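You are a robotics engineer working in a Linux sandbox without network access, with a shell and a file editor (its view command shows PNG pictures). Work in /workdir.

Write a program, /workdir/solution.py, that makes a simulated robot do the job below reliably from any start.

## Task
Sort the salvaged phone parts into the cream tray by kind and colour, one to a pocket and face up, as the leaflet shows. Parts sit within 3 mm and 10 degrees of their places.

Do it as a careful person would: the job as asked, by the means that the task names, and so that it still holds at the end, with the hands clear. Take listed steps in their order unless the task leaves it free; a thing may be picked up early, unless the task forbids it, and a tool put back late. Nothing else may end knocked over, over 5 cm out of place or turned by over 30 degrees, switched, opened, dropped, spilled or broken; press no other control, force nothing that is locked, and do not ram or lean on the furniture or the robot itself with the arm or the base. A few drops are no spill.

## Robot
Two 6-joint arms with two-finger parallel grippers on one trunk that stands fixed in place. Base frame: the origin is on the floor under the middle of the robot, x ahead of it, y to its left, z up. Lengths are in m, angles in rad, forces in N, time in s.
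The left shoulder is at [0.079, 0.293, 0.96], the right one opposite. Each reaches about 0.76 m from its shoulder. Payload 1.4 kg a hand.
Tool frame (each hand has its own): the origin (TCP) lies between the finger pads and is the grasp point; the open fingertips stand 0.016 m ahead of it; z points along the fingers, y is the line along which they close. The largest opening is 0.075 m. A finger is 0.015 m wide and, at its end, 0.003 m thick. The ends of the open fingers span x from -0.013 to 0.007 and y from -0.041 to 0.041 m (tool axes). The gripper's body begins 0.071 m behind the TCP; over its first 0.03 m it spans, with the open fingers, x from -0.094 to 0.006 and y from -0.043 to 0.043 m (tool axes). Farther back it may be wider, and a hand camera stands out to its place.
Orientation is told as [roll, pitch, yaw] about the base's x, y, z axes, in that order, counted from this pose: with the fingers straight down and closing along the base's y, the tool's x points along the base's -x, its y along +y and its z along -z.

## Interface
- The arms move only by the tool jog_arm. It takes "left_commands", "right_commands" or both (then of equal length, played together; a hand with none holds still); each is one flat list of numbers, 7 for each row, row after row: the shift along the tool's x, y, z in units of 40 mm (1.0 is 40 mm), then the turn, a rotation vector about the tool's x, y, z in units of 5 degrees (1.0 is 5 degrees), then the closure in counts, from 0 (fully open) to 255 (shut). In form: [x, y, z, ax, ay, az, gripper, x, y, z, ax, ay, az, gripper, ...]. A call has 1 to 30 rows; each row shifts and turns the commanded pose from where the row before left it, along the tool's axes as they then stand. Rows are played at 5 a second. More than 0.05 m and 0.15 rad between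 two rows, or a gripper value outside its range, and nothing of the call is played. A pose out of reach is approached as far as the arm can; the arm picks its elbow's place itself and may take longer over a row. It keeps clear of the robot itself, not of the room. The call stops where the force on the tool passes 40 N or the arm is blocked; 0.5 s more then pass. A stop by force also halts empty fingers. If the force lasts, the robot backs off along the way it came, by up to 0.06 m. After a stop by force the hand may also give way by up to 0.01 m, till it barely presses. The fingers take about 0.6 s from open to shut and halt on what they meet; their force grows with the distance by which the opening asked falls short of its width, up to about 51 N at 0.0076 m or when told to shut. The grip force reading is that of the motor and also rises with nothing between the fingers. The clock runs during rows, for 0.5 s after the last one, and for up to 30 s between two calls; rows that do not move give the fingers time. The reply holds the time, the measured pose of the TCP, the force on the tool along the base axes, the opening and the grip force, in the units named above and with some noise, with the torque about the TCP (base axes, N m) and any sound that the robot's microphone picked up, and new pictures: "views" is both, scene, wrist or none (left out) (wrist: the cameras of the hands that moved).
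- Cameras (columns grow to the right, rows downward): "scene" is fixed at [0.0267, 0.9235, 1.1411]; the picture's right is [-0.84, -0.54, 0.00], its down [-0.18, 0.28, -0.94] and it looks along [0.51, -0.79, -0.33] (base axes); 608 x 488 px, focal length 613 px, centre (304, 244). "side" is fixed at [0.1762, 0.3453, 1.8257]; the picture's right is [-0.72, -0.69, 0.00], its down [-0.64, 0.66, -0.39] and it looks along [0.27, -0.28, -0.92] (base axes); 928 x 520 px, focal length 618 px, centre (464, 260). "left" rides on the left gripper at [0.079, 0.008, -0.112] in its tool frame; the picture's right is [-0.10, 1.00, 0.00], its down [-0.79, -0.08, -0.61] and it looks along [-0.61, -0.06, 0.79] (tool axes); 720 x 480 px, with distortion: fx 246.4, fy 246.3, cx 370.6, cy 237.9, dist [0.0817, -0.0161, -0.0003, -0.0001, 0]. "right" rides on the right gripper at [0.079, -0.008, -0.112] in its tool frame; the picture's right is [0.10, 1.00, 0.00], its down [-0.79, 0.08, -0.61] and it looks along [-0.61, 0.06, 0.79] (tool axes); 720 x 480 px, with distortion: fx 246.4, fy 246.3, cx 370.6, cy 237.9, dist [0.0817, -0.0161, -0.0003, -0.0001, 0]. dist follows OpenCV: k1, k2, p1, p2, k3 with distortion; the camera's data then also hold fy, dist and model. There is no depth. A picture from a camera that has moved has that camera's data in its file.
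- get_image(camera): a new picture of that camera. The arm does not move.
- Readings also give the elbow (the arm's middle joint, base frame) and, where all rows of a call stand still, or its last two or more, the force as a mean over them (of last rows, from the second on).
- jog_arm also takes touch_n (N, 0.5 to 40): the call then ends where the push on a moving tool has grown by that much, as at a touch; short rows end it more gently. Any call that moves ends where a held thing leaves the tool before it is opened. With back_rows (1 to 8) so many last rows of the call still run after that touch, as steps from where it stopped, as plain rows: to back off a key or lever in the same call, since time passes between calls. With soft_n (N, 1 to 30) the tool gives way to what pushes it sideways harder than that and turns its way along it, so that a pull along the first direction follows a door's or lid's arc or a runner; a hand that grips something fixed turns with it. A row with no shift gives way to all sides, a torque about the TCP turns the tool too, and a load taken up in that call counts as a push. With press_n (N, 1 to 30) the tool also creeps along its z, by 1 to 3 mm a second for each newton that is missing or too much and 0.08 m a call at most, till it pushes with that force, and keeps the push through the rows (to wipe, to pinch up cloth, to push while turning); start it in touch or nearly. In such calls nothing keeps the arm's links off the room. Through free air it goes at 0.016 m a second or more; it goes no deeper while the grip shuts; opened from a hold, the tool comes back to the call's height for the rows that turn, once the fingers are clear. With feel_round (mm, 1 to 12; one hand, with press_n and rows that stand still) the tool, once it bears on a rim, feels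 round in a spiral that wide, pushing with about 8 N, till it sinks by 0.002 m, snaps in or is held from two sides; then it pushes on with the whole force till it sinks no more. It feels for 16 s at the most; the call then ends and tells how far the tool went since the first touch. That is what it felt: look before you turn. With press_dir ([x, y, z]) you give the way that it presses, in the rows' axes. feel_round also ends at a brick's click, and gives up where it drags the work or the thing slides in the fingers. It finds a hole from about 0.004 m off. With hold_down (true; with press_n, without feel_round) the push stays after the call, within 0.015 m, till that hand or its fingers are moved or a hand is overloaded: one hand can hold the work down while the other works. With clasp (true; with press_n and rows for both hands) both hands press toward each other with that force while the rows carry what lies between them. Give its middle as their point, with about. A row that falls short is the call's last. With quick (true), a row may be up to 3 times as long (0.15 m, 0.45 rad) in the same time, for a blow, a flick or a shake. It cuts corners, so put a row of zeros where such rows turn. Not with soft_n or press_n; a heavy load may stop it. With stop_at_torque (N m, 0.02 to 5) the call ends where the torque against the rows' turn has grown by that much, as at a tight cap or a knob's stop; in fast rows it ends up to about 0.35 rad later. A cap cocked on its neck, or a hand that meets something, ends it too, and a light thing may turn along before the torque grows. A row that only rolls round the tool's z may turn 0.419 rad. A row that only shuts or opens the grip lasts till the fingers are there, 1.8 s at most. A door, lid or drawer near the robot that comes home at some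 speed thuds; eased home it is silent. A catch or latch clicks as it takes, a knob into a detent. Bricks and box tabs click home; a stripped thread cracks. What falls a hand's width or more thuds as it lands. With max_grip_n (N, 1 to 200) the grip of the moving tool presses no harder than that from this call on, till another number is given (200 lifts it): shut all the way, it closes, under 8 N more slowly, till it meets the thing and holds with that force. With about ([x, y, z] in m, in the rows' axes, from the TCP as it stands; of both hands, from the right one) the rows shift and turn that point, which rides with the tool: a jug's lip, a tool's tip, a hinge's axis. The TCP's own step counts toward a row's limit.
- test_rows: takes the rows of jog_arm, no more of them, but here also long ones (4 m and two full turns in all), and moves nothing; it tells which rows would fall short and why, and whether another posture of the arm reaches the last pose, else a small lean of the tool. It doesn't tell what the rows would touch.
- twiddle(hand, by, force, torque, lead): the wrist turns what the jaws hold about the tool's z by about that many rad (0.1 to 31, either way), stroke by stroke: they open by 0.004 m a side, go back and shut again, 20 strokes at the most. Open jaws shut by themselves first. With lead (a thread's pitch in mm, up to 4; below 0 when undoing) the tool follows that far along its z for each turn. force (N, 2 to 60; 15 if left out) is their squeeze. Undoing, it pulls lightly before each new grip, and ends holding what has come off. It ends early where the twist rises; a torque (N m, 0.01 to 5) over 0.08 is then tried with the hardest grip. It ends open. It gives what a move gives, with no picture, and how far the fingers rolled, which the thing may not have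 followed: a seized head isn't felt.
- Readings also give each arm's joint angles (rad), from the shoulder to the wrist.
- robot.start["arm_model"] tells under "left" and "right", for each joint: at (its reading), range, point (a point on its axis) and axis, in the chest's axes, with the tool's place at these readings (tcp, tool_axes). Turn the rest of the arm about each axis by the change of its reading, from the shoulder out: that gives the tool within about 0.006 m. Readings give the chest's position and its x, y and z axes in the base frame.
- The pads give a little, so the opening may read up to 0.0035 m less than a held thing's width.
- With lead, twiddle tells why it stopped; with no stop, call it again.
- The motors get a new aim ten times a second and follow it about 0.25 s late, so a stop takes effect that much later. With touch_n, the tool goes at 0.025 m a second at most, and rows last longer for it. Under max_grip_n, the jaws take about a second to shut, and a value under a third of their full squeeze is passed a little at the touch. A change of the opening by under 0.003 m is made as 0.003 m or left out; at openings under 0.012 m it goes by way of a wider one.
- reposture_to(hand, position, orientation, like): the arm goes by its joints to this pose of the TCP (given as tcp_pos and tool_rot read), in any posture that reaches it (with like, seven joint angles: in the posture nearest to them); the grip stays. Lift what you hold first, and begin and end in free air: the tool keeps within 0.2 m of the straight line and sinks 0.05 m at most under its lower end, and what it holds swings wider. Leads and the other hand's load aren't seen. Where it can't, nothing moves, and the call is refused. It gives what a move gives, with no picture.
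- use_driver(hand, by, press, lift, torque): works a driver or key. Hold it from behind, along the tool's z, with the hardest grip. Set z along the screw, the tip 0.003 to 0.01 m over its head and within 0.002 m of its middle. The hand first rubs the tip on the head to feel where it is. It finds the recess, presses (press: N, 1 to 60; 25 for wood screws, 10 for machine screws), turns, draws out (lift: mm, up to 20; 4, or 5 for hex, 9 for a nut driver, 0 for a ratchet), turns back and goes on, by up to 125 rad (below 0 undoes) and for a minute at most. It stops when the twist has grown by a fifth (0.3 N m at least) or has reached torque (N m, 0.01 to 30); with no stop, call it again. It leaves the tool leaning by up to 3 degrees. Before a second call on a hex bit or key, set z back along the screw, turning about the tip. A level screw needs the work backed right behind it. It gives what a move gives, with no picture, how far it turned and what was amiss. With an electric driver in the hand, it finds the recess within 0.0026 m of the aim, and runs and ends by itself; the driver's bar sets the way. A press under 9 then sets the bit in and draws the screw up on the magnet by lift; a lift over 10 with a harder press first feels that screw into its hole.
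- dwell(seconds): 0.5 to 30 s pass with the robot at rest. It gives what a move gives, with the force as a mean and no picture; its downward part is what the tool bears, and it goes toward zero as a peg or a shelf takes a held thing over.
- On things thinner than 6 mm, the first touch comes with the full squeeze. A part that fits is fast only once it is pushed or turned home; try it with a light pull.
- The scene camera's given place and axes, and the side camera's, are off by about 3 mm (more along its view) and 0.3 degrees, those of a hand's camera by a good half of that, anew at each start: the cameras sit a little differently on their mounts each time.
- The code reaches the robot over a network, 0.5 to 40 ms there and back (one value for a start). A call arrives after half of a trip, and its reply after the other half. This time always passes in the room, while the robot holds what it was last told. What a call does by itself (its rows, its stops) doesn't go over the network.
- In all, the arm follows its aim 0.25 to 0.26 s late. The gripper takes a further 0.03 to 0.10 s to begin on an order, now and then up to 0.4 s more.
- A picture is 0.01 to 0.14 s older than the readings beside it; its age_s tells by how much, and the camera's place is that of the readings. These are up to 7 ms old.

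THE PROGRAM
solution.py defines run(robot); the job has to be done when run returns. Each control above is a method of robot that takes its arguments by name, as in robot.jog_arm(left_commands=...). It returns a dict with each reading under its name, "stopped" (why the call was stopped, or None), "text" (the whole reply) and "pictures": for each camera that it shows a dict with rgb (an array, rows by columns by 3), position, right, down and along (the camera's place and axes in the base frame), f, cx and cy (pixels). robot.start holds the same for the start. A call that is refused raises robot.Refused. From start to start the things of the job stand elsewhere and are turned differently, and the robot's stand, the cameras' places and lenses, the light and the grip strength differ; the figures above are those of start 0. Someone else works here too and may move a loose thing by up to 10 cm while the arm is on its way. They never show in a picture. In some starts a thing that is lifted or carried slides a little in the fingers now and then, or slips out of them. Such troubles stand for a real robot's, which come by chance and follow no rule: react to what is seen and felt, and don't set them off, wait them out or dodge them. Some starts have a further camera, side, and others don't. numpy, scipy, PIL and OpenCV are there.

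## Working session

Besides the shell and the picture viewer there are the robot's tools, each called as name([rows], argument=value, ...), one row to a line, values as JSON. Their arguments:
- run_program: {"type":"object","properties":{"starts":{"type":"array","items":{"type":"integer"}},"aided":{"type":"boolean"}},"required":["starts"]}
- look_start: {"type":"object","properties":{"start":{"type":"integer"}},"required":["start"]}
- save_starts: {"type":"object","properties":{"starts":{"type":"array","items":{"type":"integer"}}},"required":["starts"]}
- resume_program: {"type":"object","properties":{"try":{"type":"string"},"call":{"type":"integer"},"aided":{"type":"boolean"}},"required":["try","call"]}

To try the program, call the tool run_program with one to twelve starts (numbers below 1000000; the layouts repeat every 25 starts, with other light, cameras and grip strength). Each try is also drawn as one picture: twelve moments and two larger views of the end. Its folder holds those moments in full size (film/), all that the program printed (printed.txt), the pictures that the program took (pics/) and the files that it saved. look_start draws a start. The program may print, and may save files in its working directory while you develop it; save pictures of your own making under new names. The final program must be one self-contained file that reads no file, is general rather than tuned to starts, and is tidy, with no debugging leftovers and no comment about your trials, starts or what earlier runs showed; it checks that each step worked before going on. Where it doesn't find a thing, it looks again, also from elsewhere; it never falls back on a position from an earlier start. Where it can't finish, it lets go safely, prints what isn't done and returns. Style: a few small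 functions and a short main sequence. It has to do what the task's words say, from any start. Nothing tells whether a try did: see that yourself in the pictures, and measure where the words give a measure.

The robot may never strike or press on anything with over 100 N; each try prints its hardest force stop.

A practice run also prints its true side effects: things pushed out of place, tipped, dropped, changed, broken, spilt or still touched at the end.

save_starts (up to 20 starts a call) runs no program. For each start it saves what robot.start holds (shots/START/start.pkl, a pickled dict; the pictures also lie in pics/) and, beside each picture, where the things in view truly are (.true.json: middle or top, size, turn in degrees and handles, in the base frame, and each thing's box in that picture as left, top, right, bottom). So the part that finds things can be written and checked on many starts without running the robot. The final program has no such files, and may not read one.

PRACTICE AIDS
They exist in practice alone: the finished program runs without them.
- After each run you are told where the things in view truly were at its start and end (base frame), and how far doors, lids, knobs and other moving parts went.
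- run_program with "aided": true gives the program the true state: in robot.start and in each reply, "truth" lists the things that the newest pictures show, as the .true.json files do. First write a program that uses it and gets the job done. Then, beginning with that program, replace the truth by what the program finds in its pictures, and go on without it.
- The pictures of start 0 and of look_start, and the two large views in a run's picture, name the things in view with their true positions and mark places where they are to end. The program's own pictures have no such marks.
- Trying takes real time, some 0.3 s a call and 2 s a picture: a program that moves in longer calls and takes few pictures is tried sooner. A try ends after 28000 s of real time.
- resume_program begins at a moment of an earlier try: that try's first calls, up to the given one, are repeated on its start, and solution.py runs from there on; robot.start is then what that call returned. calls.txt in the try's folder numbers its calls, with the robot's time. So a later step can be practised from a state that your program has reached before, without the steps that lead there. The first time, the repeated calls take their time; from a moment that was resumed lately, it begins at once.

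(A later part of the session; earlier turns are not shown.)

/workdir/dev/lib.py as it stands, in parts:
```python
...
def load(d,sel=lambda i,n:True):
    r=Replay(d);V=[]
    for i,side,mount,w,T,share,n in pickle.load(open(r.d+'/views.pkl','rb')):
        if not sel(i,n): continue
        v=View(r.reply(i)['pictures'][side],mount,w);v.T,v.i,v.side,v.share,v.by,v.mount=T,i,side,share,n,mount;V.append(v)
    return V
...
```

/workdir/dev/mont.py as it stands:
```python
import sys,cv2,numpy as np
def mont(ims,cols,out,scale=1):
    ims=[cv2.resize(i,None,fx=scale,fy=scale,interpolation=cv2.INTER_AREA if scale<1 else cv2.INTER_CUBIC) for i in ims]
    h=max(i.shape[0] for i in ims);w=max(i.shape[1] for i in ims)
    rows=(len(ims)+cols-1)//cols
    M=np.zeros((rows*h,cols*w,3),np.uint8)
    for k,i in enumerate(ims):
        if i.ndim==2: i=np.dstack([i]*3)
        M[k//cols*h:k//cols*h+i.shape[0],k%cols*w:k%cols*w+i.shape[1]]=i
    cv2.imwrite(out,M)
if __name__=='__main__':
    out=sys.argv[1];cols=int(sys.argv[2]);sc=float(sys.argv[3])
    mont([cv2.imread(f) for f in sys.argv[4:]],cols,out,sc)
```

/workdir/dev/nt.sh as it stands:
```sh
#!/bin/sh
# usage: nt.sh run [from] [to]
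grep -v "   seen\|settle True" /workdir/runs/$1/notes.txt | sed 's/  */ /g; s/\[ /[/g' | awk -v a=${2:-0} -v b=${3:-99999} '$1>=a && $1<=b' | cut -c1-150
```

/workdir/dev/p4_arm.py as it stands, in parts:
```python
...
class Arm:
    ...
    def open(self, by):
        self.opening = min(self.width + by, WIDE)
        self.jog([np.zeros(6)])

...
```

```bash
cd /workdir/dev; ./nt.sh 030_start89 550 741 | grep -v FINAL| cut -c1-170; cat l16.py; cat l14.py; cat lib.py
```

```text
552 shut 31.4 tip [-140.4 -240.1 -2. ]
556 TRAY MOVED [2.8 -1.1 0. 0. 0. 0.9]
556 obs 0.66 [1.1 0.3 -2. ]
556 in hand [-2.4 0.3 -1. -8.5 52.1 6.9] 0.54 wide [-2.6 -0.7 51.5] 0.54 view 555
558 TRAY MOVED [3. -1.5 0. 0. 0. -0.3]
558 obs 0.62 [-0.3 0.3 -1.9]
562 TRAY MOVED [3.3 -2.3 0. 0. 0. -2.1]
562 obs 0.6 [-0.4 0.7 -2.1]
568 TRAY MOVED [3.3 -1.5 0. 0. 0. 0.2]
568 obs 0.59 [0. -0.6 -2.8]
568 RELEASE bezel [-0.4 -0.8 8.7 -3.5 -129. -3130.3] tip z 3.8
571 TRAY MOVED [4. -2. 0. 0. 0. -1.6]
571 obs 0.66 [-0.7 0.4 -3. ]
571 locate bezel black share 0.6 moved [0.1 -2. 1.2 -6.9] z 1.2 tilt 7.4 | loc 0.66 [-0.7 0.4 -3. ] view 570
571 LIES bezel [-0.3 -2.8 1.2 -4.3 -203.1 -3133.2] NOT SEATED
571 PLAN bezel [-64.8 38.4 1.2 -4.1 -203.2 -3134.8] 0.48 ('right', 8, 3, 1) to [-64.5 41.2 -1.6] s 1.8
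573 TRAY MOVED [3. -1.8 0. 0. 0. -0.5]
573 locate bezel black share 0.5 moved [0. 1.4 -1.1 -53.6] z 0.0 tilt 0.1 | loc 0.66 [1. -0.1 -2.2] view 572
573 FAILED it is in its pocket after all
573 PLAN bezel [-143.6 -331.5 2.3 -2.8 -7.6 170.8] 0.74 ('right', 8, 0, 0) to [-65.6 -4.8 -0.5] s 1.6
576 locate bezel black share 0.65 moved [-0.7 -2.4 0.5 13.5] z 2.8 tilt 0.7 | loc 0.44 [0.7 -1.4 0.6] view 575
579 refind False share 0.39 3.9 s view 578
579 locate bezel black share 0.65 moved [0.3 0.2 0.2 -1.1] z 3.2 tilt 0.7 | loc 0.39 [0.8 -1. 0.6] view 578
584 shut 31.2 tip [-149.2 -334.3 1.5]
587 obs 0.58 [1. -1.1 -1.4]
587 in hand [-0.4 0.2 0.1 -5.9 9. 1.1] 0.64 wide [-0.7 0.6 3.7] 0.66 view 586
589 obs 0.56 [0.9 -1.6 -2. ]
594 obs 0.54 [0.5 -0.9 -2. ]
594 RELEASE bezel [-0.3 0.4 7.3 3.7 18.4 -20.2] tip z 5.7
597 obs 0.6 [0.3 -0.9 -2.5]
597 locate bezel black share 0.56 moved [-0.7 0.5 -0.2 -10.1] z -0.2 tilt 0.8 | loc 0.6 [0.3 -0.9 -2.5] view 596
597 LIES bezel [-0.9 0.9 -0.2 0.8 14.8 -30.3] seated
597 PLAN module [-211.3 111.5 -6.9 11.4 8.2 -205.1] 0.77 ('left', 8, 3, 0) to [-14.4 133.7 -0.5] s 2.2
600 locate module black share 0.71 moved [2.6 -3. -0. 14.6] z -6.9 tilt 0.6 | loc 0.55 [0.4 -1.4 -0.3] view 599
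602 locate module black share 0.58 moved [0.2 -0.4 -0.2 -36.8] z -7.2 tilt 0.2 | loc 0.54 [0.6 -2. -0.7] view 601
604 shut 13.3 tip [-207. 114.5 -4.2]
607 obs 0.58 [1.9 -1.1 1.4]
607 in hand [-1.2 -0.1 -0.7 0.6 -10.6 -1.3] 0.47 wide [-2.4 0.7 -66.7] 0.51 view 606
609 obs 0.56 [1.4 -1.5 1.1]
613 obs 0.53 [1.4 -1. 0.9]
613 RELEASE module [-0.2 0.4 2.9 20.7 -18.4 1555.1] tip z 5.3
616 obs 0.55 [1.2 -0.8 0.5]
616 locate module black share 0.68 moved [-0.3 0.4 -0. 18.1] z -0.0 tilt 0.5 | loc 0.55 [1.2 -0.8 0.5] view 615
616 LIES module [-0.4 0.8 -0. -8.1 -5.2 1573.2] seated
616 PLAN module [-126.5 313. -3.8 13.1 4.6 104.5] 0.58 ('left', 8, 0, 0) to [-14.4 95.5 -0.5] s 1.9
618 locate module black share 0.66 moved [4.2 -1.8 -0.2 -19. ] z -4.0 tilt 0.7 | loc 0.52 [1.8 -1.4 1.8] view 617
620 locate module black share 0.58 moved [-1. 0.2 0.5 20.9] z -3.5 tilt 0.1 | loc 0.62 [1.4 -0.8 2.2] view 619
623 shut 13.2 tip [-126.8 309.5 1.4]
626 obs 0.59 [0.8 -1.2 0.8]
626 in hand [0.6 -0.2 0.4 -0.9 -0.5 -0.3] 0.19 wide [3.5 4.6 -36.1] 0.54 view 625
628 obs 0.57 [1.4 -1.1 0.6]
631 obs 0.53 [1.3 -1. 0.2]
631 RELEASE module [0.2 0. 1.1 1.9 -46.4 -5.2] tip z 9.3
634 obs 0.56 [0.5 -0.4 -0.3]
634 locate module black share 0.63 moved [-1. -0.1 0.4 -6.9] z 0.4 tilt 0.4 | loc 0.56 [0.5 -0.4 -0.3] view 633
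634 LIES module [-0.8 -0.1 0.4 -1.3 -7. -12. ] seated
634 PLAN module [45. 417.7 -7. 1.3 -9.7 388.4] 0.59 ('left', 16, 0, 0) to [-65.5 133.7 -0.5] s 2.2
636 locate module black share 0.73 moved [-0.3 -0.5 -0.2 -5.7] z -7.2 tilt 0.5 | loc None view 635
638 locate module black share 0.68 moved [0.5 -0.2 -0.1 11.4] z -7.1 tilt 0.2 | loc None view 637
641 shut 13.3 tip [42.3 415.6 -3.3]
644 obs 0.51 [0.3 -1.2 0.5]
644 in hand [-0.1 0. -0.1 -1.9 -14.8 5.5] 0.65 wide [-0.2 -0.5 -41. ] 0.69 view 643
648 obs 0.47 [1.4 -0.2 0.9]
657 obs 0.46 [1.6 -0.9 -0.2]
665 obs 0.46 [1.9 -0.2 0.1]
665 RELEASE module [-0.3 0.6 2.1 -22.5 -53. -15.5] tip z 5.4
668 obs 0.47 [0.7 0.1 0.5]
668 locate module black share 0.64 moved [0.5 0.3 -0.2 -8.5] z -0.2 tilt 0.4 | loc 0.47 [0.7 0.1 0.5] view 667
668 LIES module [0.2 0.9 -0.2 -4. -6.1 -24.7] seated
668 PLAN module [-29.8 -289.8 -3.8 -7.6 -8.6 -6.1] 0.7 ('right', 27, 0, 1) to [-65.5 95.5 -0.5] s 3.9
671 locate module black share 0.69 moved [-0.5 -4. -0.1 1.1] z -3.9 tilt 0.4 | loc 0.53 [0.2 -2.8 2.3] view 670
674 refind False share 0.4 2.1 s view 673
674 locate module black share 0.58 moved [1.3 0.4 -0. 5.1] z -4.0 tilt 0.3 | loc 0.4 [0.9 -1.9 1.2] view 673
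676 shut 13.4 tip [-30.6 -292.4 -2.6]
679 obs 0.47 [0. -1.4 -2. ]
679 in hand [0.5 0.2 0.1 -2. -24.2 3.6] 0.52 wide [1. -0.9 -33.4] 0.52 view 678
683 TRAY MOVED [3.4 -1.4 0. 0. 0. 0.4]
683 obs 0.46 [-0.3 -0.3 -3.8]
687 TRAY MOVED [3.5 -1.5 0. 0. 0. 2.4]
687 obs 0.43 [0.1 0.2 -3.2]
687 RELEASE module [-0.5 -0.1 3.8 -9.4 -30.3 1591.4] tip z 5.9
690 TRAY MOVED [3.6 -1.2 0. 0. 0. 0.9]
690 obs 0.49 [-0.3 -0.4 -3.9]
690 locate module black share 0.57 moved [0.7 0.1 -0.3 -26.1] z -0.3 tilt 0.4 | loc 0.49 [-0.3 -0.4 -3.9] view 689
690 LIES module [0.3 0.1 -0.3 6.3 -5.7 1565.3] seated
690 CHECK
703 locate board blue share 0.64 moved [-0.1 -0.3 0.1 -13.5] z -0.0 tilt 0.1 | loc 0.61 [1.4 -0.4 1.1] view 698
703 locate board blue share 0.74 moved [0.3 -0.1 -0.3 -1.6] z -0.6 tilt 0.4 | loc 0.61 [1.4 -0.4 1.1] view 698
703 locate board green share 0.6 moved [0.3 -0.1 -0.2 0.6] z -0.1 tilt 0.3 | loc 0.62 [1.2 -0.2 0.5] view 702
703 locate board green share 0.76 moved [-0. -0.1 0. -0.8] z -0.1 tilt 0.3 | loc 0.62 [1.2 -0.2 0.5] view 702
703 locate board black share 0.7 moved [0.5 -0.1 -0.4 0.9] z -0.6 tilt 0.2 | loc 0.64 [0.6 0.8 1.6] view 693
703 locate board black share 0.71 moved [0.3 -0.1 -0.4 0.9] z -0.4 tilt 0.5 | loc 0.64 [0.6 0.8 1.6] view 693
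703 locate holder red share 0.78 moved [0.4 0.2 -0.6 -2.8] z 0.2 tilt 0.6 | loc 0.64 [0.6 0.8 1.6] view 693
703 locate holder red share 0.72 moved [-0.2 0.1 0.3 -1.6] z 0.7 tilt 0.8 | loc 0.64 [0.6 0.8 1.6] view 693
703 locate holder yellow share 0.61 moved [-0.1 -0.3 0.1 -5.5] z 0.4 tilt 0.6 | loc 0.6 [1.3 0.7 -1. ] view 691
703 locate holder yellow share 0.64 moved [-0.1 -0. 0. 30.8] z 0.4 tilt 0.7 | loc 0.6 [1.3 0.7 -1. ] view 691
703 locate holder purple share 0.69 moved [-0. 0.1 -0.2 8.5] z 0.1 tilt 0.5 | loc 0.6 [1.3 0.7 -1. ] view 691
703 locate holder purple share 0.76 moved [0.1 0.1 -0.3 -1.6] z 0.2 tilt 0.4 | loc 0.6 [1.3 0.7 -1. ] view 691
703 locate bezel black share 0.7 moved [-0.3 0.5 0.8 16.9] z 0.2 tilt 0.4 | loc 0.61 [1.4 -0.4 1.1] view 698
703 locate bezel black share 0.62 moved [-0.1 0.1 0.1 -2.6] z -0.3 tilt 0.9 | loc 0.62 [1.2 -0.2 0.5] view 702
703 locate bezel black share 0.74 moved [0. -1.7 1.4 66.2] z 1.4 tilt 6.4 | loc 0.54 [1.3 0.4 -0.7] view 700
703 locate bezel black share 0.56 moved [0.1 0.3 0. 28.5] z 1.4 tilt 5.7 | loc 0.55 [1.9 -0.5 -0.3] view 696
703 locate bezel black share 0.66 moved [0.1 -0.1 -0.4 -26.7] z 0.9 tilt 7.7 | loc 0.6 [1.3 0.7 -1. ] view 691
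703 EXAMINE [-65. 41.8 0. ]
709 there bezel [-64.9 38.8 1. -76.4 95.2 1575.1] 0.7 False
709 locate bezel black share 0.66 moved [0.2 0.3 -0.1 16.9] z -0.3 tilt 1.0 | loc 0.54 [1.3 0.4 -0.7] view 700
709 locate module black share 0.63 moved [0.1 0.2 -0. -7.6] z -0.1 tilt 1.1 | loc 0.61 [1.4 -0.4 1.1] view 698
709 locate module black share 0.51 moved [-0. 0.1 -0.2 -3.2] z 0.2 tilt 0.5 | loc 0.61 [1.4 -0.4 1.1] view 698
709 locate module black share 0.69 moved [-2.2 1.5 2.3 131. ] z 2.1 tilt 16.0 | loc 0.55 [1.9 -0.5 -0.3] view 696
709 locate module black share 0.57 moved [1.8 -1.6 -2. -126.4] z 0.1 tilt 0.4 | loc 0.54 [1.3 0.4 -0.7] view 700
709 locate module black share 0.56 moved [-0.1 -0.1 0.4 176.6] z 0.1 tilt 0.2 | loc 0.55 [1.9 -0.5 -0.3] view 696
709 base [('left', array([-480.7, -12.5, -728.8]), np.float64(-4.052165932061121)), ('right', array([-466.4, -11.8, -725.6]), np.float64(-0.2783370595
709 PLAN bezel [-64.9 38.8 1. -76.4 95.2 1575.1] 0.7 ('left', 0, 3, 3) to [-65. 41.8 0.9] s 3.2
712 locate bezel black share 0.75 moved [-0.1 0.4 0.2 -2.1] z 1.2 tilt 5.7 | loc 0.52 [1.3 0.6 -1.4] view 711
714 locate bezel black share 0.77 moved [0.3 -0.2 -0.4 -13.8] z 0.8 tilt 6.1 | loc 0.53 [2.3 0.5 -0.1] view 713
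717 shut 0.0 tip [-71. 38.6 3.7]
717 FAILED the fingers missed it
718 shut 0.0 tip [-71. 38.6 3.7]
719 EXAMINE [-71. 38.6 0. ]
726 there bezel [-64.7 41.6 -0.7 -8.3 14.2 5.3] 0.43 True
726 CHECK
740 locate board blue share 0.64 moved [0.3 0.1 -0.2 9.2] z -0.2 tilt 0.5 | loc 0.62 [1. -0.8 1.3] view 729
740 locate board blue share 0.76 moved [-0.1 -0. 0.1 1.9] z -0.6 tilt 0.4 | loc 0.62 [1. -0.8 1.3] view 729
740 locate board green share 0.62 moved [-0.1 -0. 0.1 -2.5] z -0.0 tilt 0.2 | loc 0.6 [1.1 -0.3 0.3] view 733
740 locate board green share 0.75 moved [-0.1 0.1 0. 2.3] z -0.1 tilt 0.2 | loc 0.6 [1.1 -0.3 0.3] view 733
740 locate board black share 0.74 moved [-0.5 -0.2 0.6 -3.4] z -0.1 tilt 0.2 | loc 0.63 [0.8 0.5 1.7] view 739
740 locate board black share 0.72 moved [-0.3 0. 0.4 1. ] z 0.0 tilt 0.6 | loc 0.63 [0.8 0.5 1.7] view 739
740 locate holder red share 0.8 moved [0.1 0. -0.1 -0.7] z 0.0 tilt 0.6 | loc 0.63 [0.8 0.5 1.7] view 739
740 locate holder red share 0.76 moved [-0. 0. -0. 1.4] z 0.7 tilt 0.7 | loc 0.63 [0.8 0.5 1.7] view 739
740 locate holder yellow share 0.66 moved [-0.1 0. 0.1 -0.2] z 0.5 tilt 0.6 | loc 0.61 [1.8 0.2 -0. ] view 737
740 locate holder yellow share 0.64 moved [0. -0.1 -0. 0.1] z 0.4 tilt 0.7 | loc 0.61 [1.8 0.2 -0. ] view 737
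740 locate holder purple share 0.69 moved [-0.2 -0. 0.3 2.4] z 0.4 tilt 0.5 | loc 0.61 [1.8 0.2 -0. ] view 737
740 locate holder purple share 0.77 moved [-0.1 -0.1 0.1 4.4] z 0.3 tilt 0.5 | loc 0.61 [1.8 0.2 -0. ] view 737
740 locate bezel black share 0.65 moved [0. -0.1 -0.1 1.9] z 0.1 tilt 0.5 | loc 0.62 [1. -0.8 1.3] view 729
740 locate bezel black share 0.63 moved [0.1 -0.4 0.1 -36. ] z -0.2 tilt 1.2 | loc 0.63 [0.8 0.5 1.7] view 739
740 locate bezel black share 0.51 moved [-0. -0.1 0.4 131.6] z -0.3 tilt 0.6 | loc 0.56 [0.9 -0.2 -1. ] view 727
740 locate bezel black share 0.64 moved [-0.4 0.3 0.3 -8.8] z 0.0 tilt 0.7 | loc 0.56 [0.7 0.4 -1.1] view 731
740 locate module black share 0.58 moved [-0.1 -0.1 0.1 -6.8] z 0.1 tilt 0.8 | loc 0.62 [1. -0.8 1.3] view 729
740 locate module black share 0.55 moved [0. 0.1 0. 5.9] z 0.3 tilt 0.5 | loc 0.62 [1. -0.8 1.3] view 729
740 locate module black share 0.63 moved [0. 0.1 -0.1 90. ] z 0.0 tilt 0.2 | loc 0.56 [0.9 -0.2 -1. ] view 727
740 locate module black share 0.52 moved [0.2 0. -0. -126.9] z 0.0 tilt 0.2 | loc 0.56 [0.9 -0.2 -1. ] view 727
740 base [('left', array([-480.7, -12.7, -729.6]), np.float64(-4.422705293612436)), ('right', array([-466.5, -11.8, -725.8]), np.float64(-0.2870046069
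741 END 863 s
from lib import *
# crops of located parts or of the hand: RUN ids...
d=sys.argv[1];ids=list(map(int,sys.argv[2:]));ims=[]
locs,hands=pickle.load(open('../runs/'+d+'/locs.pkl','rb'));L={l[0]:l for l in locs};Hd={l[0]:l for l in hands}
for v in load(d,lambda i,n:ids[0]<=i<=ids[1] if len(ids)==2 else i in ids):
    H=v.T@inv(v.mount)
    if v.i in L: l=L[v.i];im=crop(v,l[5][:3,3],48,4,[(Part(KINDS[l[1]],l[2],None).edges,l[5],(0,255,0))])
    elif v.i in Hd: l=Hd[v.i];im=crop(v,apply(H,np.array([0,0,.015])),48,4,[(Part(KINDS[l[1]],l[2],None).edges,H@l[3],(0,255,255))])
    else: im=crop(v,apply(H,np.array([0,0,.035])),96,2)
    cv2.putText(im,str(v.i),(3,14),0,.5,(255,255,255));ims.append(im)
os.path.exists('m1.png') and os.remove('m1.png')
mont(ims[:12],4,'m1.png')
from lib import *
# crops around a world point: RUN x y z ids...
d=sys.argv[1];p=np.array(list(map(float,sys.argv[2:5])))*MM;ids=list(map(int,sys.argv[5:]));ims=[]
locs,hands=pickle.load(open('../runs/'+d+'/locs.pkl','rb'));L={l[0]:l for l in locs}
for v in load(d,lambda i,n:ids[0]<=i<=ids[1] if len(ids)==2 else i in ids):
    if not v.shows(p[None])[0]: continue
    M=[(Part(KINDS[L[v.i][1]],L[v.i][2],None).edges,L[v.i][5],(0,255,0))] if v.i in L else []
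    im=crop(v,p,48,4,M);cv2.putText(im,str(v.i),(3,14),0,.5,(255,255,255));ims.append(im)
rm=os.path.exists('m1.png') and os.remove('m1.png')
mont(ims[:12],4,'m1.png')
import pickle,glob,time,sys,os
from mont import mont
from replay import Replay
exec(''.join(open(f).read() for f in sorted(glob.glob('/workdir/dev/p[0-9]_*.py'))))
np.set_printoptions(precision=1,suppress=True,linewidth=200)
def load(d,sel=lambda i,n:True):
    r=Replay(d);V=[]
    for i,side,mount,w,T,share,n in pickle.load(open(r.d+'/views.pkl','rb')):
        if not sel(i,n): continue
        v=View(r.reply(i)['pictures'][side],mount,w);v.T,v.i,v.side,v.share,v.by,v.mount=T,i,side,share,n,mount;V.append(v)
    return V
def u8(im): return np.ascontiguousarray(np.clip(im[...,::-1],0,255).astype(np.uint8))
def stitch(V,z=.004,shape=(521,1021)):
    best=None
    for v in V:
        im,ok=v.from_above(np.array([0,0,z]),shape)
        xs,ys=((np.arange(n)-n//2)*MM for n in shape);D=v.T[:3,3]-np.stack(np.broadcast_arrays(xs[:,None],ys,z),-1)
        w=ok*D[...,2]/norm(D,axis=2)**3
        if best is None: best,out=w,im*ok[...,None]
        m=w>best;out[m]=im[m];best=np.maximum(best,w)
    return u8(out[::-1,::-1])
def draw(im,v,E,T,c=(0,255,0),s=1):
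    P=E[:,:3].copy();facing=((apply(inv(T),v.T[:3,3])-P)*np.cross(E[:,3:6],[0,0,1])).sum(1)>0;P[:,2]-=facing*E[:,6]
    for p in v.pixels(apply(T,P)): cv2.circle(im,tuple(((p+.5)*s-.5).round().astype(int)),0 if s<3 else 1,c,-1)
def crop(v,p,half=45,s=4,models=()):
    im=u8(cv2.resize(v.lens['rgb'],None,fx=s,fy=s,interpolation=cv2.INTER_CUBIC))
    for E,T,c in models: draw(im,v,E,T,c,s)
    c=v.pixels(np.asarray(p));return cv2.getRectSubPix(im,(2*half*s,)*2,(float(round(c[0]*s)),float(round(c[1]*s))))
KINDS={k.name:k for k in (BOARD,HOLDER,BEZEL,MODULE)};KINDS.update(side=ON_ITS_SIDE,down=FACE_DOWN)
def kn(k): return next(n for n in KINDS if KINDS[n] is k)
def scene_at(d,i):
    sc=pickle.load(open(glob.glob('/workdir/runs/'+d)[0]+'/scenes.pkl','rb'))
    _,mats,tray,parts=[s for s in sc if s[0]<=i][-1];S=Scene();S.mats=mats;S.move_tray(tray);S.parts=[Part(KINDS[k],c,T,t) for k,c,T,t in parts];return S
def tilt(T): return round(float(np.degrees(np.arccos(min(1,T[2,2])))),1)
```

```bash
cd /workdir/dev; sed -n '612,642p' ../runs/030_start79/calls.txt | cut -c1-100; python - <<'E'
import pickle,numpy as np
s,log=pickle.load(open('../runs/030_start79/log.pkl','rb'))
for i in range(612,641):
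    n,k,o=log[i]
    if n=='jog_arm': print(i,o['t'],o['right_tcp_pos'],o['right_tool_rot'],o['right_wrist_force'],len(k.get('right_commands',[]))//7)
E
ls ../runs/030_start79/film; python l16.py 030_start89 555 575
```

```text
612 1050.2 s get_image
613 1051.1 s jog_arm
614 1052.5 s jog_arm
615 1052.5 s get_image
616 1060.0 s jog_arm
617 1066.2 s jog_arm
618 1066.2 s get_image
619 1069.3 s jog_arm
620 1070.7 s jog_arm
621 1072.0 s jog_arm
622 1073.0 s jog_arm
623 1074.0 s jog_arm
624 1074.9 s jog_arm
625 1075.9 s jog_arm
626 1076.8 s jog_arm
627 1078.2 s jog_arm
628 1080.5 s jog_arm
629 1086.9 s jog_arm
630 1087.0 s get_image
631 1091.5 s jog_arm
632 1092.5 s jog_arm
633 1093.7 s jog_arm
634 1094.6 s jog_arm
635 1095.6 s jog_arm
636 1096.6 s jog_arm
637 1098.7 s jog_arm
638 1098.8 s get_image
639 1109.0 s jog_arm
640 1114.6 s jog_arm
641 1114.7 s get_image
642 1118.4 s jog_arm
612 1051.1 [0.3147, -0.4567, 0.881] [-0.039, -0.04, -0.005] [1.6, -0.1, -0.3] 0
613 1052.5 [0.3147, -0.4567, 0.881] [-0.039, -0.04, -0.005] [0.7, 0.4, -0.1] 0
615 1060.0 [0.3147, -0.4566, 0.8811] [-0.039, -0.04, -0.005] [0.8, -0.5, -0.4] 0
616 1066.2 [0.7071, -0.2246, 0.8225] [-0.049, -0.89, 0.749] [-1.1, 0.2, 0.6] 28
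618 1069.3 [0.7044, -0.2272, 0.75] [-0.002, -0.866, 0.693] [0.7, 0.1, -0.9] 7
619 1070.7 [0.7106, -0.2268, 0.7558] [-0.025, -0.89, 0.705] [8.1, -0.7, -2.1] 4
620 1072.0 [0.7102, -0.2272, 0.746] [-0.028, -0.892, 0.705] [-4.5, -0.1, 2.7] 4
621 1073.0 [0.7129, -0.2257, 0.7505] [-0.035, -0.904, 0.716] [6.7, -0.5, -1.1] 2
622 1074.0 [0.7101, -0.2282, 0.7459] [-0.047, -0.876, 0.712] [8.9, 0.1, -1.8] 2
623 1074.9 [0.7104, -0.226, 0.7459] [-0.035, -0.888, 0.71] [0.1, -0.4, -0.3] 2
624 1075.9 [0.71, -0.2264, 0.7458] [-0.019, -0.892, 0.695] [-11.5, 0.2, 1.6] 2
625 1076.8 [0.7124, -0.2266, 0.7478] [-0.032, -0.901, 0.705] [3.5, 0.6, 0.0] 2
626 1078.2 [0.7124, -0.2262, 0.7478] [-0.033, -0.901, 0.705] [2.5, 0.0, 1.0] 1
627 1080.5 [0.7116, -0.2262, 0.8236] [-0.026, -0.897, 0.702] [-1.1, 0.3, -2.6] 9
628 1086.9 [0.3177, 0.0528, 0.8253] [-0.042, -0.89, 1.593] [3.1, 1.8, -2.6] 29
630 1091.5 [0.313, 0.0499, 0.7506] [-0.003, -0.854, 1.58] [-0.4, -0.4, 1.7] 8
631 1092.5 [0.3195, 0.0547, 0.7553] [-0.04, -0.878, 1.594] [1.4, 0.7, 0.3] 2
632 1093.7 [0.3196, 0.0571, 0.7518] [-0.047, -0.894, 1.607] [0.0, -0.7, 4.4] 3
633 1094.6 [0.3188, 0.0573, 0.752] [-0.056, -0.888, 1.618] [0.4, 0.4, -1.3] 2
634 1095.6 [0.3181, 0.0558, 0.7502] [-0.047, -0.875, 1.604] [0.3, 0.6, -0.6] 2
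635 1096.6 [0.3163, 0.0557, 0.7492] [-0.043, -0.869, 1.595] [1.1, 0.8, -0.3] 1
636 1098.7 [0.3169, 0.055, 0.8204] [-0.052, -0.873, 1.602] [0.5, 0.0, -1.9] 8
638 1109.0 [0.3147, -0.4545, 0.8825] [-0.042, -0.032, 0.004] [0.9, 0.2, -1.3] 26
639 1114.6 [0.3147, -0.4548, 0.8829] [-0.042, -0.032, 0.002] [1.1, -0.3, -2.1] 0
00_0s.png
01_29s.png
02_97s.png
03_164s.png
04_214s.png
05_266s.png
06_379s.png
07_467s.png
08_583s.png
09_722s.png
10_1000s.png
11_1172s.png
```

View /workdir/dev/m1.png

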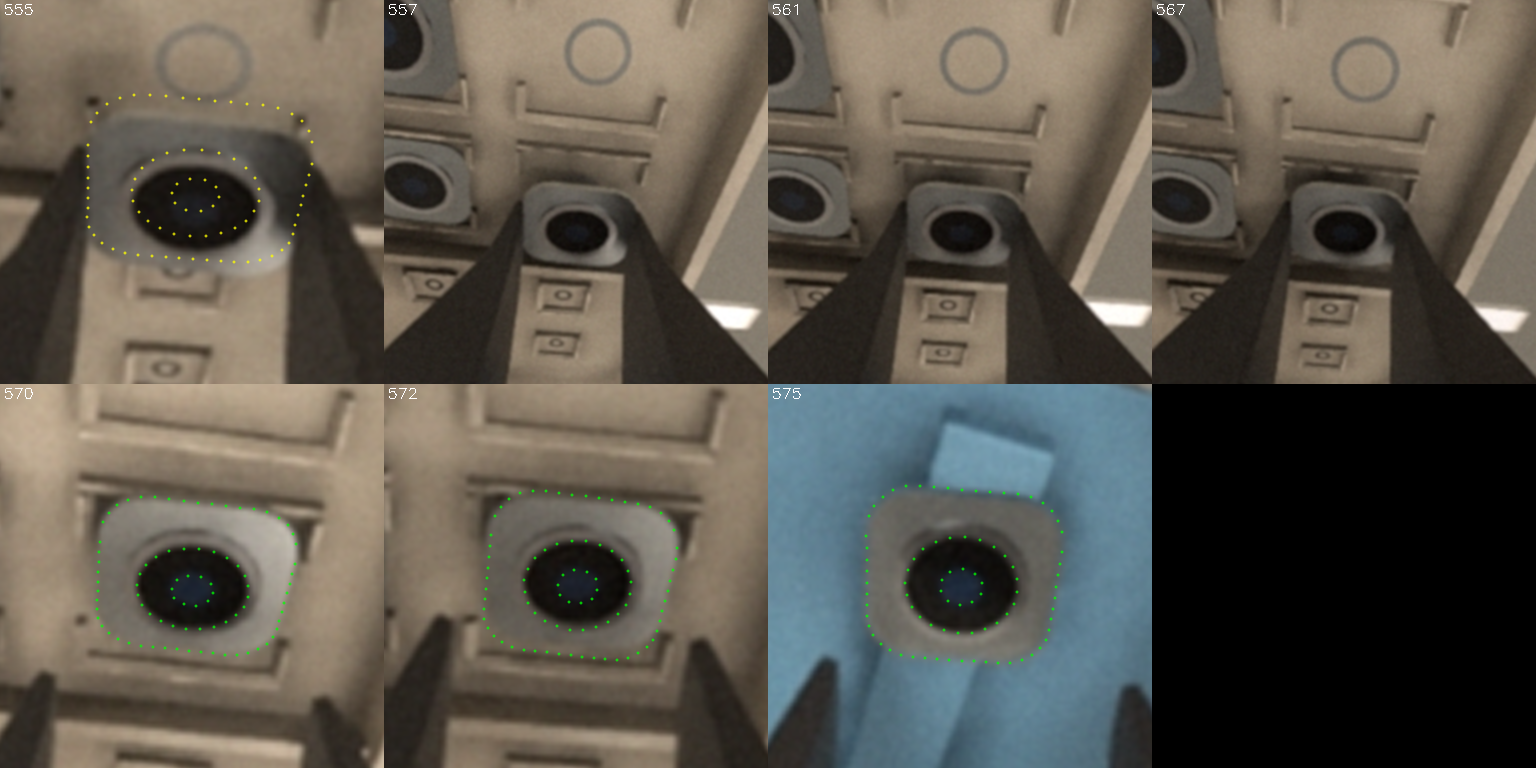

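```bash
cd /workdir/dev; python - <<'E'
import pickle,numpy as np
s,log=pickle.load(open('../runs/030_start95/log.pkl','rb'))
print(s['arm_model']['right']['range'])
for i in [*range(374,394),*range(401,422),*range(722,742)]:
    n,k,o=log[i]
    if n=='jog_arm':
        side='right' if 'right_commands' in k else 'left'
        c=np.array(k[side+'_commands']).reshape(-1,7)
        print(i,side[0],o[side+'_tcp_pos'],o[side+'_tool_rot'],o[side+'_wrist_force'],o[side+'_joint angles'],len(c),c[:,:6].sum(0).round(2))
print(log[392][2]['text']); print(log[420][2]['text'])
E
./nt.sh 030_start95 715 760 | cut -c1-170
```

```text
[[-2.58309, 3.01942], [-1.53589, 2.05949], [0.0, 0.0], [0.03491, 3.05433], [-1.53589, 1.53589], [0.03491, 3.10669], [-2.05949, 2.05949]]
374 l [0.3083, 0.4557, 0.8811] [0.047, -0.002, -0.047] [4.1, -0.4, -0.7] [-0.463, 0.269, 0.0, 1.923, 0.927, 1.611, -0.51] 27 [ 6.09  3.88 -3.32  2.62  6.97  7.48]
375 r [0.5302, -0.072, 0.7759] [-0.148, -0.578, 0.646] [-3.1, -2.1, 0.6] [0.482, 0.829, 0.0, 1.567, 0.154, 1.628, -0.138] 24 [-7.94  7.92  3.87 -0.07 -7.26 -6.18]
377 r [0.525, -0.075, 0.759] [0.0, -0.562, 0.566] [-1.4, -0.4, 2.1] [0.438, 0.864, 0.0, 1.564, 0.157, 1.503, -0.108] 3 [ 0.53  0.05  0.28 -1.32  0.42  0.81]
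378 r [0.5254, -0.0764, 0.7615] [-0.007, -0.55, 0.56] [-2.4, -0.4, -0.8] [0.44, 0.862, 0.0, 1.548, 0.183, 1.517, -0.103] 3 [-0.28 -0.07 -0.21  0.24 -0.02  0.01]
379 r [0.5275, -0.0752, 0.7579] [-0.011, -0.549, 0.567] [-3.1, -2.1, 2.1] [0.44, 0.878, 0.0, 1.534, 0.183, 1.515, -0.108] 3 [ 0.15  0.02  0.26 -0.09  0.1  -0.16]
380 r [0.5259, -0.0756, 0.7619] [-0.005, -0.527, 0.56] [-1.3, -0.4, 0.0] [0.44, 0.878, 0.0, 1.508, 0.234, 1.515, -0.105] 2 [-0.17  0.02 -0.25 -0.01  0.13  0.15]
381 r [0.5279, -0.0746, 0.7575] [-0.009, -0.525, 0.567] [-5.2, -2.7, 2.1] [0.44, 0.895, 0.0, 1.492, 0.232, 1.515, -0.11] 2 [ 0.15 -0.01  0.25 -0.02  0.14 -0.15]
382 r [0.527, -0.0745, 0.7624] [-0.002, -0.505, 0.559] [-2.8, -1.9, -1.6] [0.442, 0.895, 0.0, 1.463, 0.283, 1.515, -0.103] 2 [-0.17  0.02 -0.24 -0.    0.1   0.15]
383 r [0.5268, -0.0741, 0.7592] [-0.005, -0.501, 0.566] [-5.2, -2.3, 1.7] [0.442, 0.904, 0.0, 1.459, 0.281, 1.517, -0.108] 2 [ 0.15 -0.01  0.24 -0.03  0.17 -0.16]
384 r [0.5268, -0.0737, 0.7596] [-0.004, -0.501, 0.566] [0.5, 1.8, -1.6] [0.443, 0.902, 0.0, 1.459, 0.283, 1.517, -0.108] 2 [-0.07  0.02 -0.16  0.01 -0.1   0.04]
385 r [0.5275, -0.0738, 0.7598] [-0.007, -0.504, 0.571] [2.1, -0.1, -1.4] [0.443, 0.902, 0.0, 1.459, 0.279, 1.517, -0.112] 2 [-0.01 -0.   -0.01 -0.01 -0.   -0.1 ]
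386 r [0.5277, -0.0734, 0.7596] [-0.004, -0.506, 0.562] [-2.5, -2.0, 0.8] [0.442, 0.904, 0.0, 1.459, 0.276, 1.515, -0.105] 2 [-0.01  0.01  0.    0.01 -0.03  0.18]
387 r [0.5271, -0.0738, 0.7595] [-0.005, -0.503, 0.567] [0.2, 0.0, 0.1] [0.443, 0.902, 0.0, 1.459, 0.281, 1.517, -0.11] 2 [ 0.05 -0.01 -0.    0.    0.09 -0.15]
388 r [0.5271, -0.0737, 0.7596] [-0.005, -0.503, 0.567] [-0.7, -0.6, 0.0] [0.443, 0.904, 0.0, 1.459, 0.281, 1.517, -0.11] 2 [-0.04  0.    0.   -0.   -0.07  0.07]
389 r [0.5271, -0.0737, 0.7596] [-0.005, -0.503, 0.567] [-1.9, -0.7, 0.0] [0.443, 0.904, 0.0, 1.457, 0.281, 1.517, -0.11] 2 [-0.  0. -0. -0. -0. -0.]
390 r [0.5271, -0.0737, 0.7596] [-0.005, -0.503, 0.567] [0.1, -0.3, -0.2] [0.443, 0.904, 0.0, 1.457, 0.281, 1.517, -0.11] 2 [-0. -0.  0. -0.  0.  0.]
391 r [0.5272, -0.0737, 0.7597] [-0.005, -0.503, 0.567] [-0.5, -0.1, 0.5] [0.443, 0.904, 0.0, 1.457, 0.281, 1.517, -0.11] 2 [-0.  0. -0.  0.  0. -0.]
392 r [0.5272, -0.0736, 0.7597] [-0.005, -0.503, 0.567] [-2.5, -0.8, 0.0] [0.443, 0.904, 0.0, 1.457, 0.281, 1.517, -0.11] 2 [-0. -0. -0.  0. -0.  0.]
393 r [0.5273, -0.0737, 0.7746] [-0.005, -0.504, 0.567] [0.8, 0.3, -1.9] [0.443, 0.871, 0.0, 1.45, 0.318, 1.517, -0.11] 4 [-0.41 -0.02 -0.49  0.03 -0.24 -0.02]
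401 r [0.5283, -0.0695, 0.7894] [-0.161, -0.667, 0.674] [-0.1, 1.1, -0.5] [0.483, 0.756, 0.0, 1.689, 0.016, 1.613, -0.15] 29 [ -0.17  -0.13  -0.51  -6.87  -1.64 -12.8 ]
403 r [0.5293, -0.0719, 0.7577] [-0.148, -0.658, 0.653] [-1.3, -0.5, 1.5] [0.476, 0.834, 0.0, 1.689, -0.052, 1.611, -0.14] 5 [0.85 0.06 0.85 0.08 0.44 0.26]
405 r [0.5261, -0.0739, 0.7496] [-0.137, -0.644, 0.609] [-0.6, 0.0, 1.2] [0.48, 0.85, 0.0, 1.689, -0.052, 1.63, -0.103] 2 [0.2  0.07 0.07 0.15 0.26 0.35]
406 r [0.5262, -0.0735, 0.7514] [-0.133, -0.647, 0.602] [5.3, 2.3, -3.2] [0.48, 0.845, 0.0, 1.689, -0.049, 1.628, -0.098] 3 [-0.44 -0.   -0.26 -0.02 -0.43  0.07]
407 r [0.5261, -0.0734, 0.7509] [-0.136, -0.646, 0.608] [1.8, 0.4, -0.6] [0.48, 0.846, 0.0, 1.689, -0.051, 1.63, -0.103] 2 [ 0.22  0.01  0.11 -0.02  0.22 -0.19]
408 r [0.5259, -0.073, 0.7509] [-0.136, -0.646, 0.609] [0.8, 1.3, 0.3] [0.48, 0.846, 0.0, 1.689, -0.051, 1.63, -0.103] 2 [ 0.01  0.01  0.01 -0.01  0.   -0.03]
409 r [0.5258, -0.0727, 0.751] [-0.138, -0.646, 0.613] [0.9, 0.6, 0.6] [0.482, 0.846, 0.0, 1.689, -0.051, 1.63, -0.105] 2 [-0.    0.01 -0.   -0.01 -0.   -0.07]
410 r [0.5258, -0.0727, 0.751] [-0.138, -0.646, 0.613] [1.1, 1.1, 0.3] [0.482, 0.846, 0.0, 1.689, -0.051, 1.63, -0.105] 2 [-0.    0.01 -0.   -0.   -0.    0.  ]
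411 r [0.5257, -0.0726, 0.751] [-0.141, -0.646, 0.618] [2.4, 0.2, -0.3] [0.482, 0.846, 0.0, 1.689, -0.051, 1.63, -0.108] 2 [-0.   -0.    0.    0.   -0.   -0.03]
412 r [0.5254, -0.0728, 0.7508] [-0.14, -0.644, 0.616] [-0.7, -1.6, -0.6] [0.482, 0.846, 0.0, 1.689, -0.049, 1.63, -0.106] 2 [-0.    0.02 -0.   -0.   -0.    0.1 ]
413 r [0.527, -0.0722, 0.7516] [-0.141, -0.651, 0.616] [-1.1, -0.7, 0.1] [0.482, 0.846, 0.0, 1.689, -0.056, 1.63, -0.106] 2 [-0.05 -0.    0.01  0.01 -0.08  0.03]
414 r [0.5246, -0.0735, 0.7502] [-0.14, -0.639, 0.616] [-1.8, -0.7, -0.2] [0.482, 0.846, 0.0, 1.689, -0.044, 1.63, -0.106] 2 [ 0.07  0.   -0.01 -0.01  0.15 -0.  ]
415 r [0.5261, -0.0723, 0.7513] [-0.138, -0.647, 0.611] [0.0, -0.2, 0.2] [0.482, 0.846, 0.0, 1.689, -0.052, 1.632, -0.103] 2 [-0.08  0.    0.01  0.02 -0.15  0.1 ]
416 r [0.5266, -0.0722, 0.7516] [-0.141, -0.649, 0.618] [2.4, 1.0, 0.0] [0.482, 0.846, 0.0, 1.689, -0.054, 1.63, -0.106] 2 [ 0.03 -0.01 -0.01 -0.    0.07 -0.16]
417 r [0.5266, -0.0724, 0.7516] [-0.142, -0.649, 0.616] [0.5, 0.1, 0.0] [0.482, 0.846, 0.0, 1.689, -0.054, 1.63, -0.106] 2 [ 0.04  0.01 -0.01 -0.02  0.07  0.04]
418 r [0.5256, -0.0724, 0.751] [-0.136, -0.646, 0.607] [-0.5, 0.0, 0.3] [0.482, 0.846, 0.0, 1.689, -0.051, 1.63, -0.099] 2 [ 0.02  0.01 -0.    0.02  0.03  0.14]
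419 r [0.5262, -0.072, 0.7515] [-0.14, -0.649, 0.614] [0.8, -0.1, 0.1] [0.482, 0.846, 0.0, 1.689, -0.054, 1.63, -0.106] 2 [-0.04 -0.02  0.01  0.01 -0.08 -0.17]
420 r [0.5262, -0.0719, 0.7515] [-0.14, -0.649, 0.616] [0.4, -0.3, 0.5] [0.483, 0.846, 0.0, 1.689, -0.054, 1.63, -0.106] 2 [-0.02  0.01  0.   -0.   -0.04  0.06]
421 r [0.5271, -0.0717, 0.789] [-0.142, -0.653, 0.616] [-0.7, -1.8, -0.4] [0.483, 0.757, 0.0, 1.676, 0.045, 1.63, -0.106] 5 [-0.8  -0.13 -0.84  0.01 -0.24  0.01]
722 r [0.3536, -0.3345, 0.751] [0.025, -0.358, 0.276] [-1.0, 0.4, 2.3] [-0.154, 0.393, 0.0, 2.412, 0.019, 1.401, -0.408] 4 [ 0.34  0.06  0.63 -0.24  0.43 -0.09]
723 r [0.3597, -0.3358, 0.7557] [0.014, -0.386, 0.279] [1.9, -0.4, -2.9] [-0.155, 0.377, 0.0, 2.414, 0.005, 1.4, -0.407] 2 [-0.28 -0.08 -0.18  0.17 -0.46 -0.01]
725 r [0.3545, -0.3339, 0.7408] [0.032, -0.36, 0.265] [-0.7, -0.1, 2.9] [-0.155, 0.435, 0.0, 2.414, -0.024, 1.396, -0.398] 3 [ 0.37  0.09  0.41 -0.21  0.42  0.3 ]
726 r [0.3607, -0.3349, 0.7454] [0.021, -0.384, 0.265] [1.8, -0.5, -2.2] [-0.155, 0.421, 0.0, 2.414, -0.037, 1.398, -0.394] 2 [-0.27 -0.1  -0.19  0.26 -0.38 -0.03]
727 r [0.3555, -0.3342, 0.7407] [0.031, -0.363, 0.258] [-1.6, 0.7, 2.0] [-0.155, 0.436, 0.0, 2.414, -0.03, 1.398, -0.391] 2 [ 0.34  0.11  0.16 -0.2   0.53  0.13]
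728 r [0.3604, -0.3344, 0.7463] [0.022, -0.386, 0.277] [2.2, 0.2, -2.4] [-0.155, 0.415, 0.0, 2.414, -0.031, 1.393, -0.405] 2 [-0.31 -0.07 -0.18  0.07 -0.49 -0.39]
729 r [0.3564, -0.334, 0.7415] [0.03, -0.368, 0.272] [-0.4, -0.3, 0.3] [-0.157, 0.435, 0.0, 2.414, -0.031, 1.393, -0.405] 2 [ 0.28  0.07  0.18 -0.1   0.41  0.13]
730 r [0.3599, -0.3344, 0.7455] [0.023, -0.382, 0.276] [1.0, -0.2, -2.6] [-0.155, 0.419, 0.0, 2.414, -0.03, 1.393, -0.405] 2 [-0.26 -0.08 -0.19  0.17 -0.37 -0.05]
731 r [0.3564, -0.3338, 0.7419] [0.031, -0.368, 0.27] [-1.2, 2.0, 2.3] [-0.155, 0.433, 0.0, 2.414, -0.03, 1.393, -0.401] 2 [ 0.27  0.09  0.18 -0.17  0.39  0.17]
732 r [0.3601, -0.3343, 0.7458] [0.023, -0.384, 0.274] [1.5, -0.5, -2.1] [-0.155, 0.419, 0.0, 2.414, -0.033, 1.393, -0.403] 2 [-0.3  -0.1  -0.18  0.19 -0.46 -0.16]
733 r [0.3579, -0.3343, 0.7416] [0.03, -0.374, 0.271] [-0.7, -0.3, 2.1] [-0.157, 0.433, 0.0, 2.414, -0.037, 1.393, -0.403] 2 [ 0.31  0.1   0.17 -0.2   0.45  0.08]
734 r [0.3594, -0.3344, 0.746] [0.025, -0.382, 0.273] [3.2, 0.1, -2.4] [-0.155, 0.417, 0.0, 2.414, -0.03, 1.393, -0.403] 2 [-0.23 -0.07 -0.19  0.12 -0.33 -0.05]
735 r [0.3561, -0.3341, 0.7408] [0.032, -0.368, 0.269] [-1.3, 0.3, 1.1] [-0.157, 0.436, 0.0, 2.414, -0.031, 1.393, -0.403] 2 [ 0.21  0.05  0.19 -0.1   0.26  0.05]
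736 r [0.3594, -0.3341, 0.7457] [0.024, -0.381, 0.274] [1.5, 0.1, -3.8] [-0.154, 0.419, 0.0, 2.414, -0.03, 1.393, -0.401] 2 [-0.23 -0.07 -0.19  0.14 -0.33 -0.05]
737 r [0.3566, -0.3342, 0.7416] [0.031, -0.37, 0.271] [-2.1, 1.3, 1.4] [-0.157, 0.433, 0.0, 2.414, -0.031, 1.391, -0.403] 2 [ 0.28  0.1   0.17 -0.17  0.42  0.05]
738 r [0.3595, -0.3346, 0.7454] [0.024, -0.382, 0.272] [1.1, 1.2, -2.6] [-0.155, 0.421, 0.0, 2.414, -0.031, 1.393, -0.403] 2 [-0.27 -0.09 -0.18  0.16 -0.41 -0.07]
739 r [0.3551, -0.3339, 0.7403] [0.035, -0.363, 0.266] [-1.5, -0.2, 2.2] [-0.157, 0.438, 0.0, 2.414, -0.03, 1.393, -0.4] 2 [ 0.27  0.09  0.17 -0.15  0.4   0.19]
740 r [0.359, -0.3337, 0.7446] [0.026, -0.379, 0.271] [1.8, -1.1, -4.4] [-0.154, 0.422, 0.0, 2.414, -0.033, 1.393, -0.398] 2 [-0.31 -0.1  -0.18  0.19 -0.47 -0.17]
741 r [0.3602, -0.3338, 0.7747] [0.023, -0.387, 0.272] [-1.7, -0.2, -1.9] [-0.154, 0.309, 0.0, 2.396, 0.089, 1.393, -0.398] 4 [-0.32  0.02 -0.69  0.    0.   -0.02]
t: 796.2
left_tcp_pos: [0.307, 0.4554, 0.8809]
left_tool_rot: [0.045, 0.0, -0.045]
left_wrist_force: [2.6, 1.4, -0.3]
left_moment: [0.07, 0.01, 0.04]
left_grip_width: 0.075
left_finger_force: 0.1
left_joint angles: [-0.464, 0.265, 0.0, 1.925, 0.927, 1.611, -0.51]
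left_elbow: [0.1401, 0.3399, 1.215]
right_tcp_pos: [0.5272, -0.0736, 0.7597]
right_tool_rot: [-0.005, -0.503, 0.567]
right_wrist_force: [-2.5, -0.8, 0.0]
right_moment: [0.04, 0.0, 0.01]
right_grip_width: 0.0468
right_finger_force: 0.1
right_joint angles: [0.443, 0.904, 0.0, 1.457, 0.281, 1.517, -0.11]
right_elbow: [0.2651, -0.203, 1.1228]
right joints allow a turn about the tool's z of: [2.094, -1.92]
chest position: [0.0001, -0.0, 0.96]
chest axes: [[1.0, 0.0, 0.0], [0.0, 1.0, 0.0], [0.0, 0.0, 1.0]]
t: 851.3
left_tcp_pos: [0.3061, 0.4554, 0.8812]
left_tool_rot: [0.04, -0.003, -0.042]
left_wrist_force: [1.0, -0.2, -0.1]
left_moment: [0.04, -0.02, 0.06]
left_grip_width: 0.075
left_finger_force: 0.1
left_joint angles: [-0.469, 0.262, 0.0, 1.929, 0.929, 1.606, -0.511]
left_elbow: [0.1391, 0.3402, 1.2148]
right_tcp_pos: [0.5262, -0.0719, 0.7515]
right_tool_rot: [-0.14, -0.649, 0.616]
right_wrist_force: [0.4, -0.3, 0.5]
right_moment: [0.02, 0.03, 0.01]
right_grip_width: 0.048
right_finger_force: 0.0
right_joint angles: [0.483, 0.846, 0.0, 1.689, -0.054, 1.63, -0.106]
right_elbow: [0.2531, -0.1989, 1.135]
right joints allow a turn about the tool's z of: [2.094, -1.92]
chest position: [0.0001, -0.0, 0.96]
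chest axes: [[1.0, 0.0, 0.0], [0.0, 1.0, 0.0], [0.0, 0.0, 1.0]]
716 obs 0.58 [-0. -0.2 -1.4]
716 RELEASE bezel [0.3 0.4 8.8 25.9 10.6 -4. ] tip z 5.1
719 obs 0.6 [-0.3 -0.9 -1.8]
719 locate bezel black share 0.62 moved [-0.8 -0. -0.2 -11. ] z -0.2 tilt 0.5 | loc 0.6 [-0.3 -0.9 -1.8] view 718
719 LIES bezel [-0.5 0.3 -0.2 -7.5 3.5 -15.1] seated
719 PLAN bezel [-171.7 -345.9 2.8 -24.3 3.2 248.9] 0.78 ('right', 22, 0, 0) to [-68.5 -3. 0. ] s 1.4
722 refind False share 0.38 2.1 s view 721
722 locate bezel black share 0.73 moved [0.4 -0. 0.2 11.2] z 2.9 tilt 1.3 | loc 0.38 [-0.1 0.2 1.2] view 721
725 refind False share 0.37 2.0 s view 724
725 locate bezel black share 0.76 moved [0.1 0.4 -0.2 -9. ] z 2.8 tilt 1.0 | loc 0.37 [-0.2 1.1 1.5] view 724
741 settle False 16 [0.9 -0. 1.3 7.5 6.4 2.6]
741 FAILED the hand did not settle
741 EXAMINE [-171.2 -345.5 3. ]
748 there bezel [-170.2 -345.3 3.1 2.4 6.2 243.1] 0.7 False
748 PLAN bezel [-170.2 -345.3 3.1 2.4 6.2 243.1] 0.7 ('right', 22, 3, 0) to [-68.5 -3. 0. ] s 1.3
750 locate bezel black share 0.75 moved [0.9 -0.4 0.3 2.3] z 3.4 tilt 0.2 | loc None view 749
752 locate bezel black share 0.71 moved [-0.6 0.6 0.1 5.9] z 3.1 tilt 0.6 | loc None view 751
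758 shut 31.3 tip [-169.6 -343.9 3.7]
```

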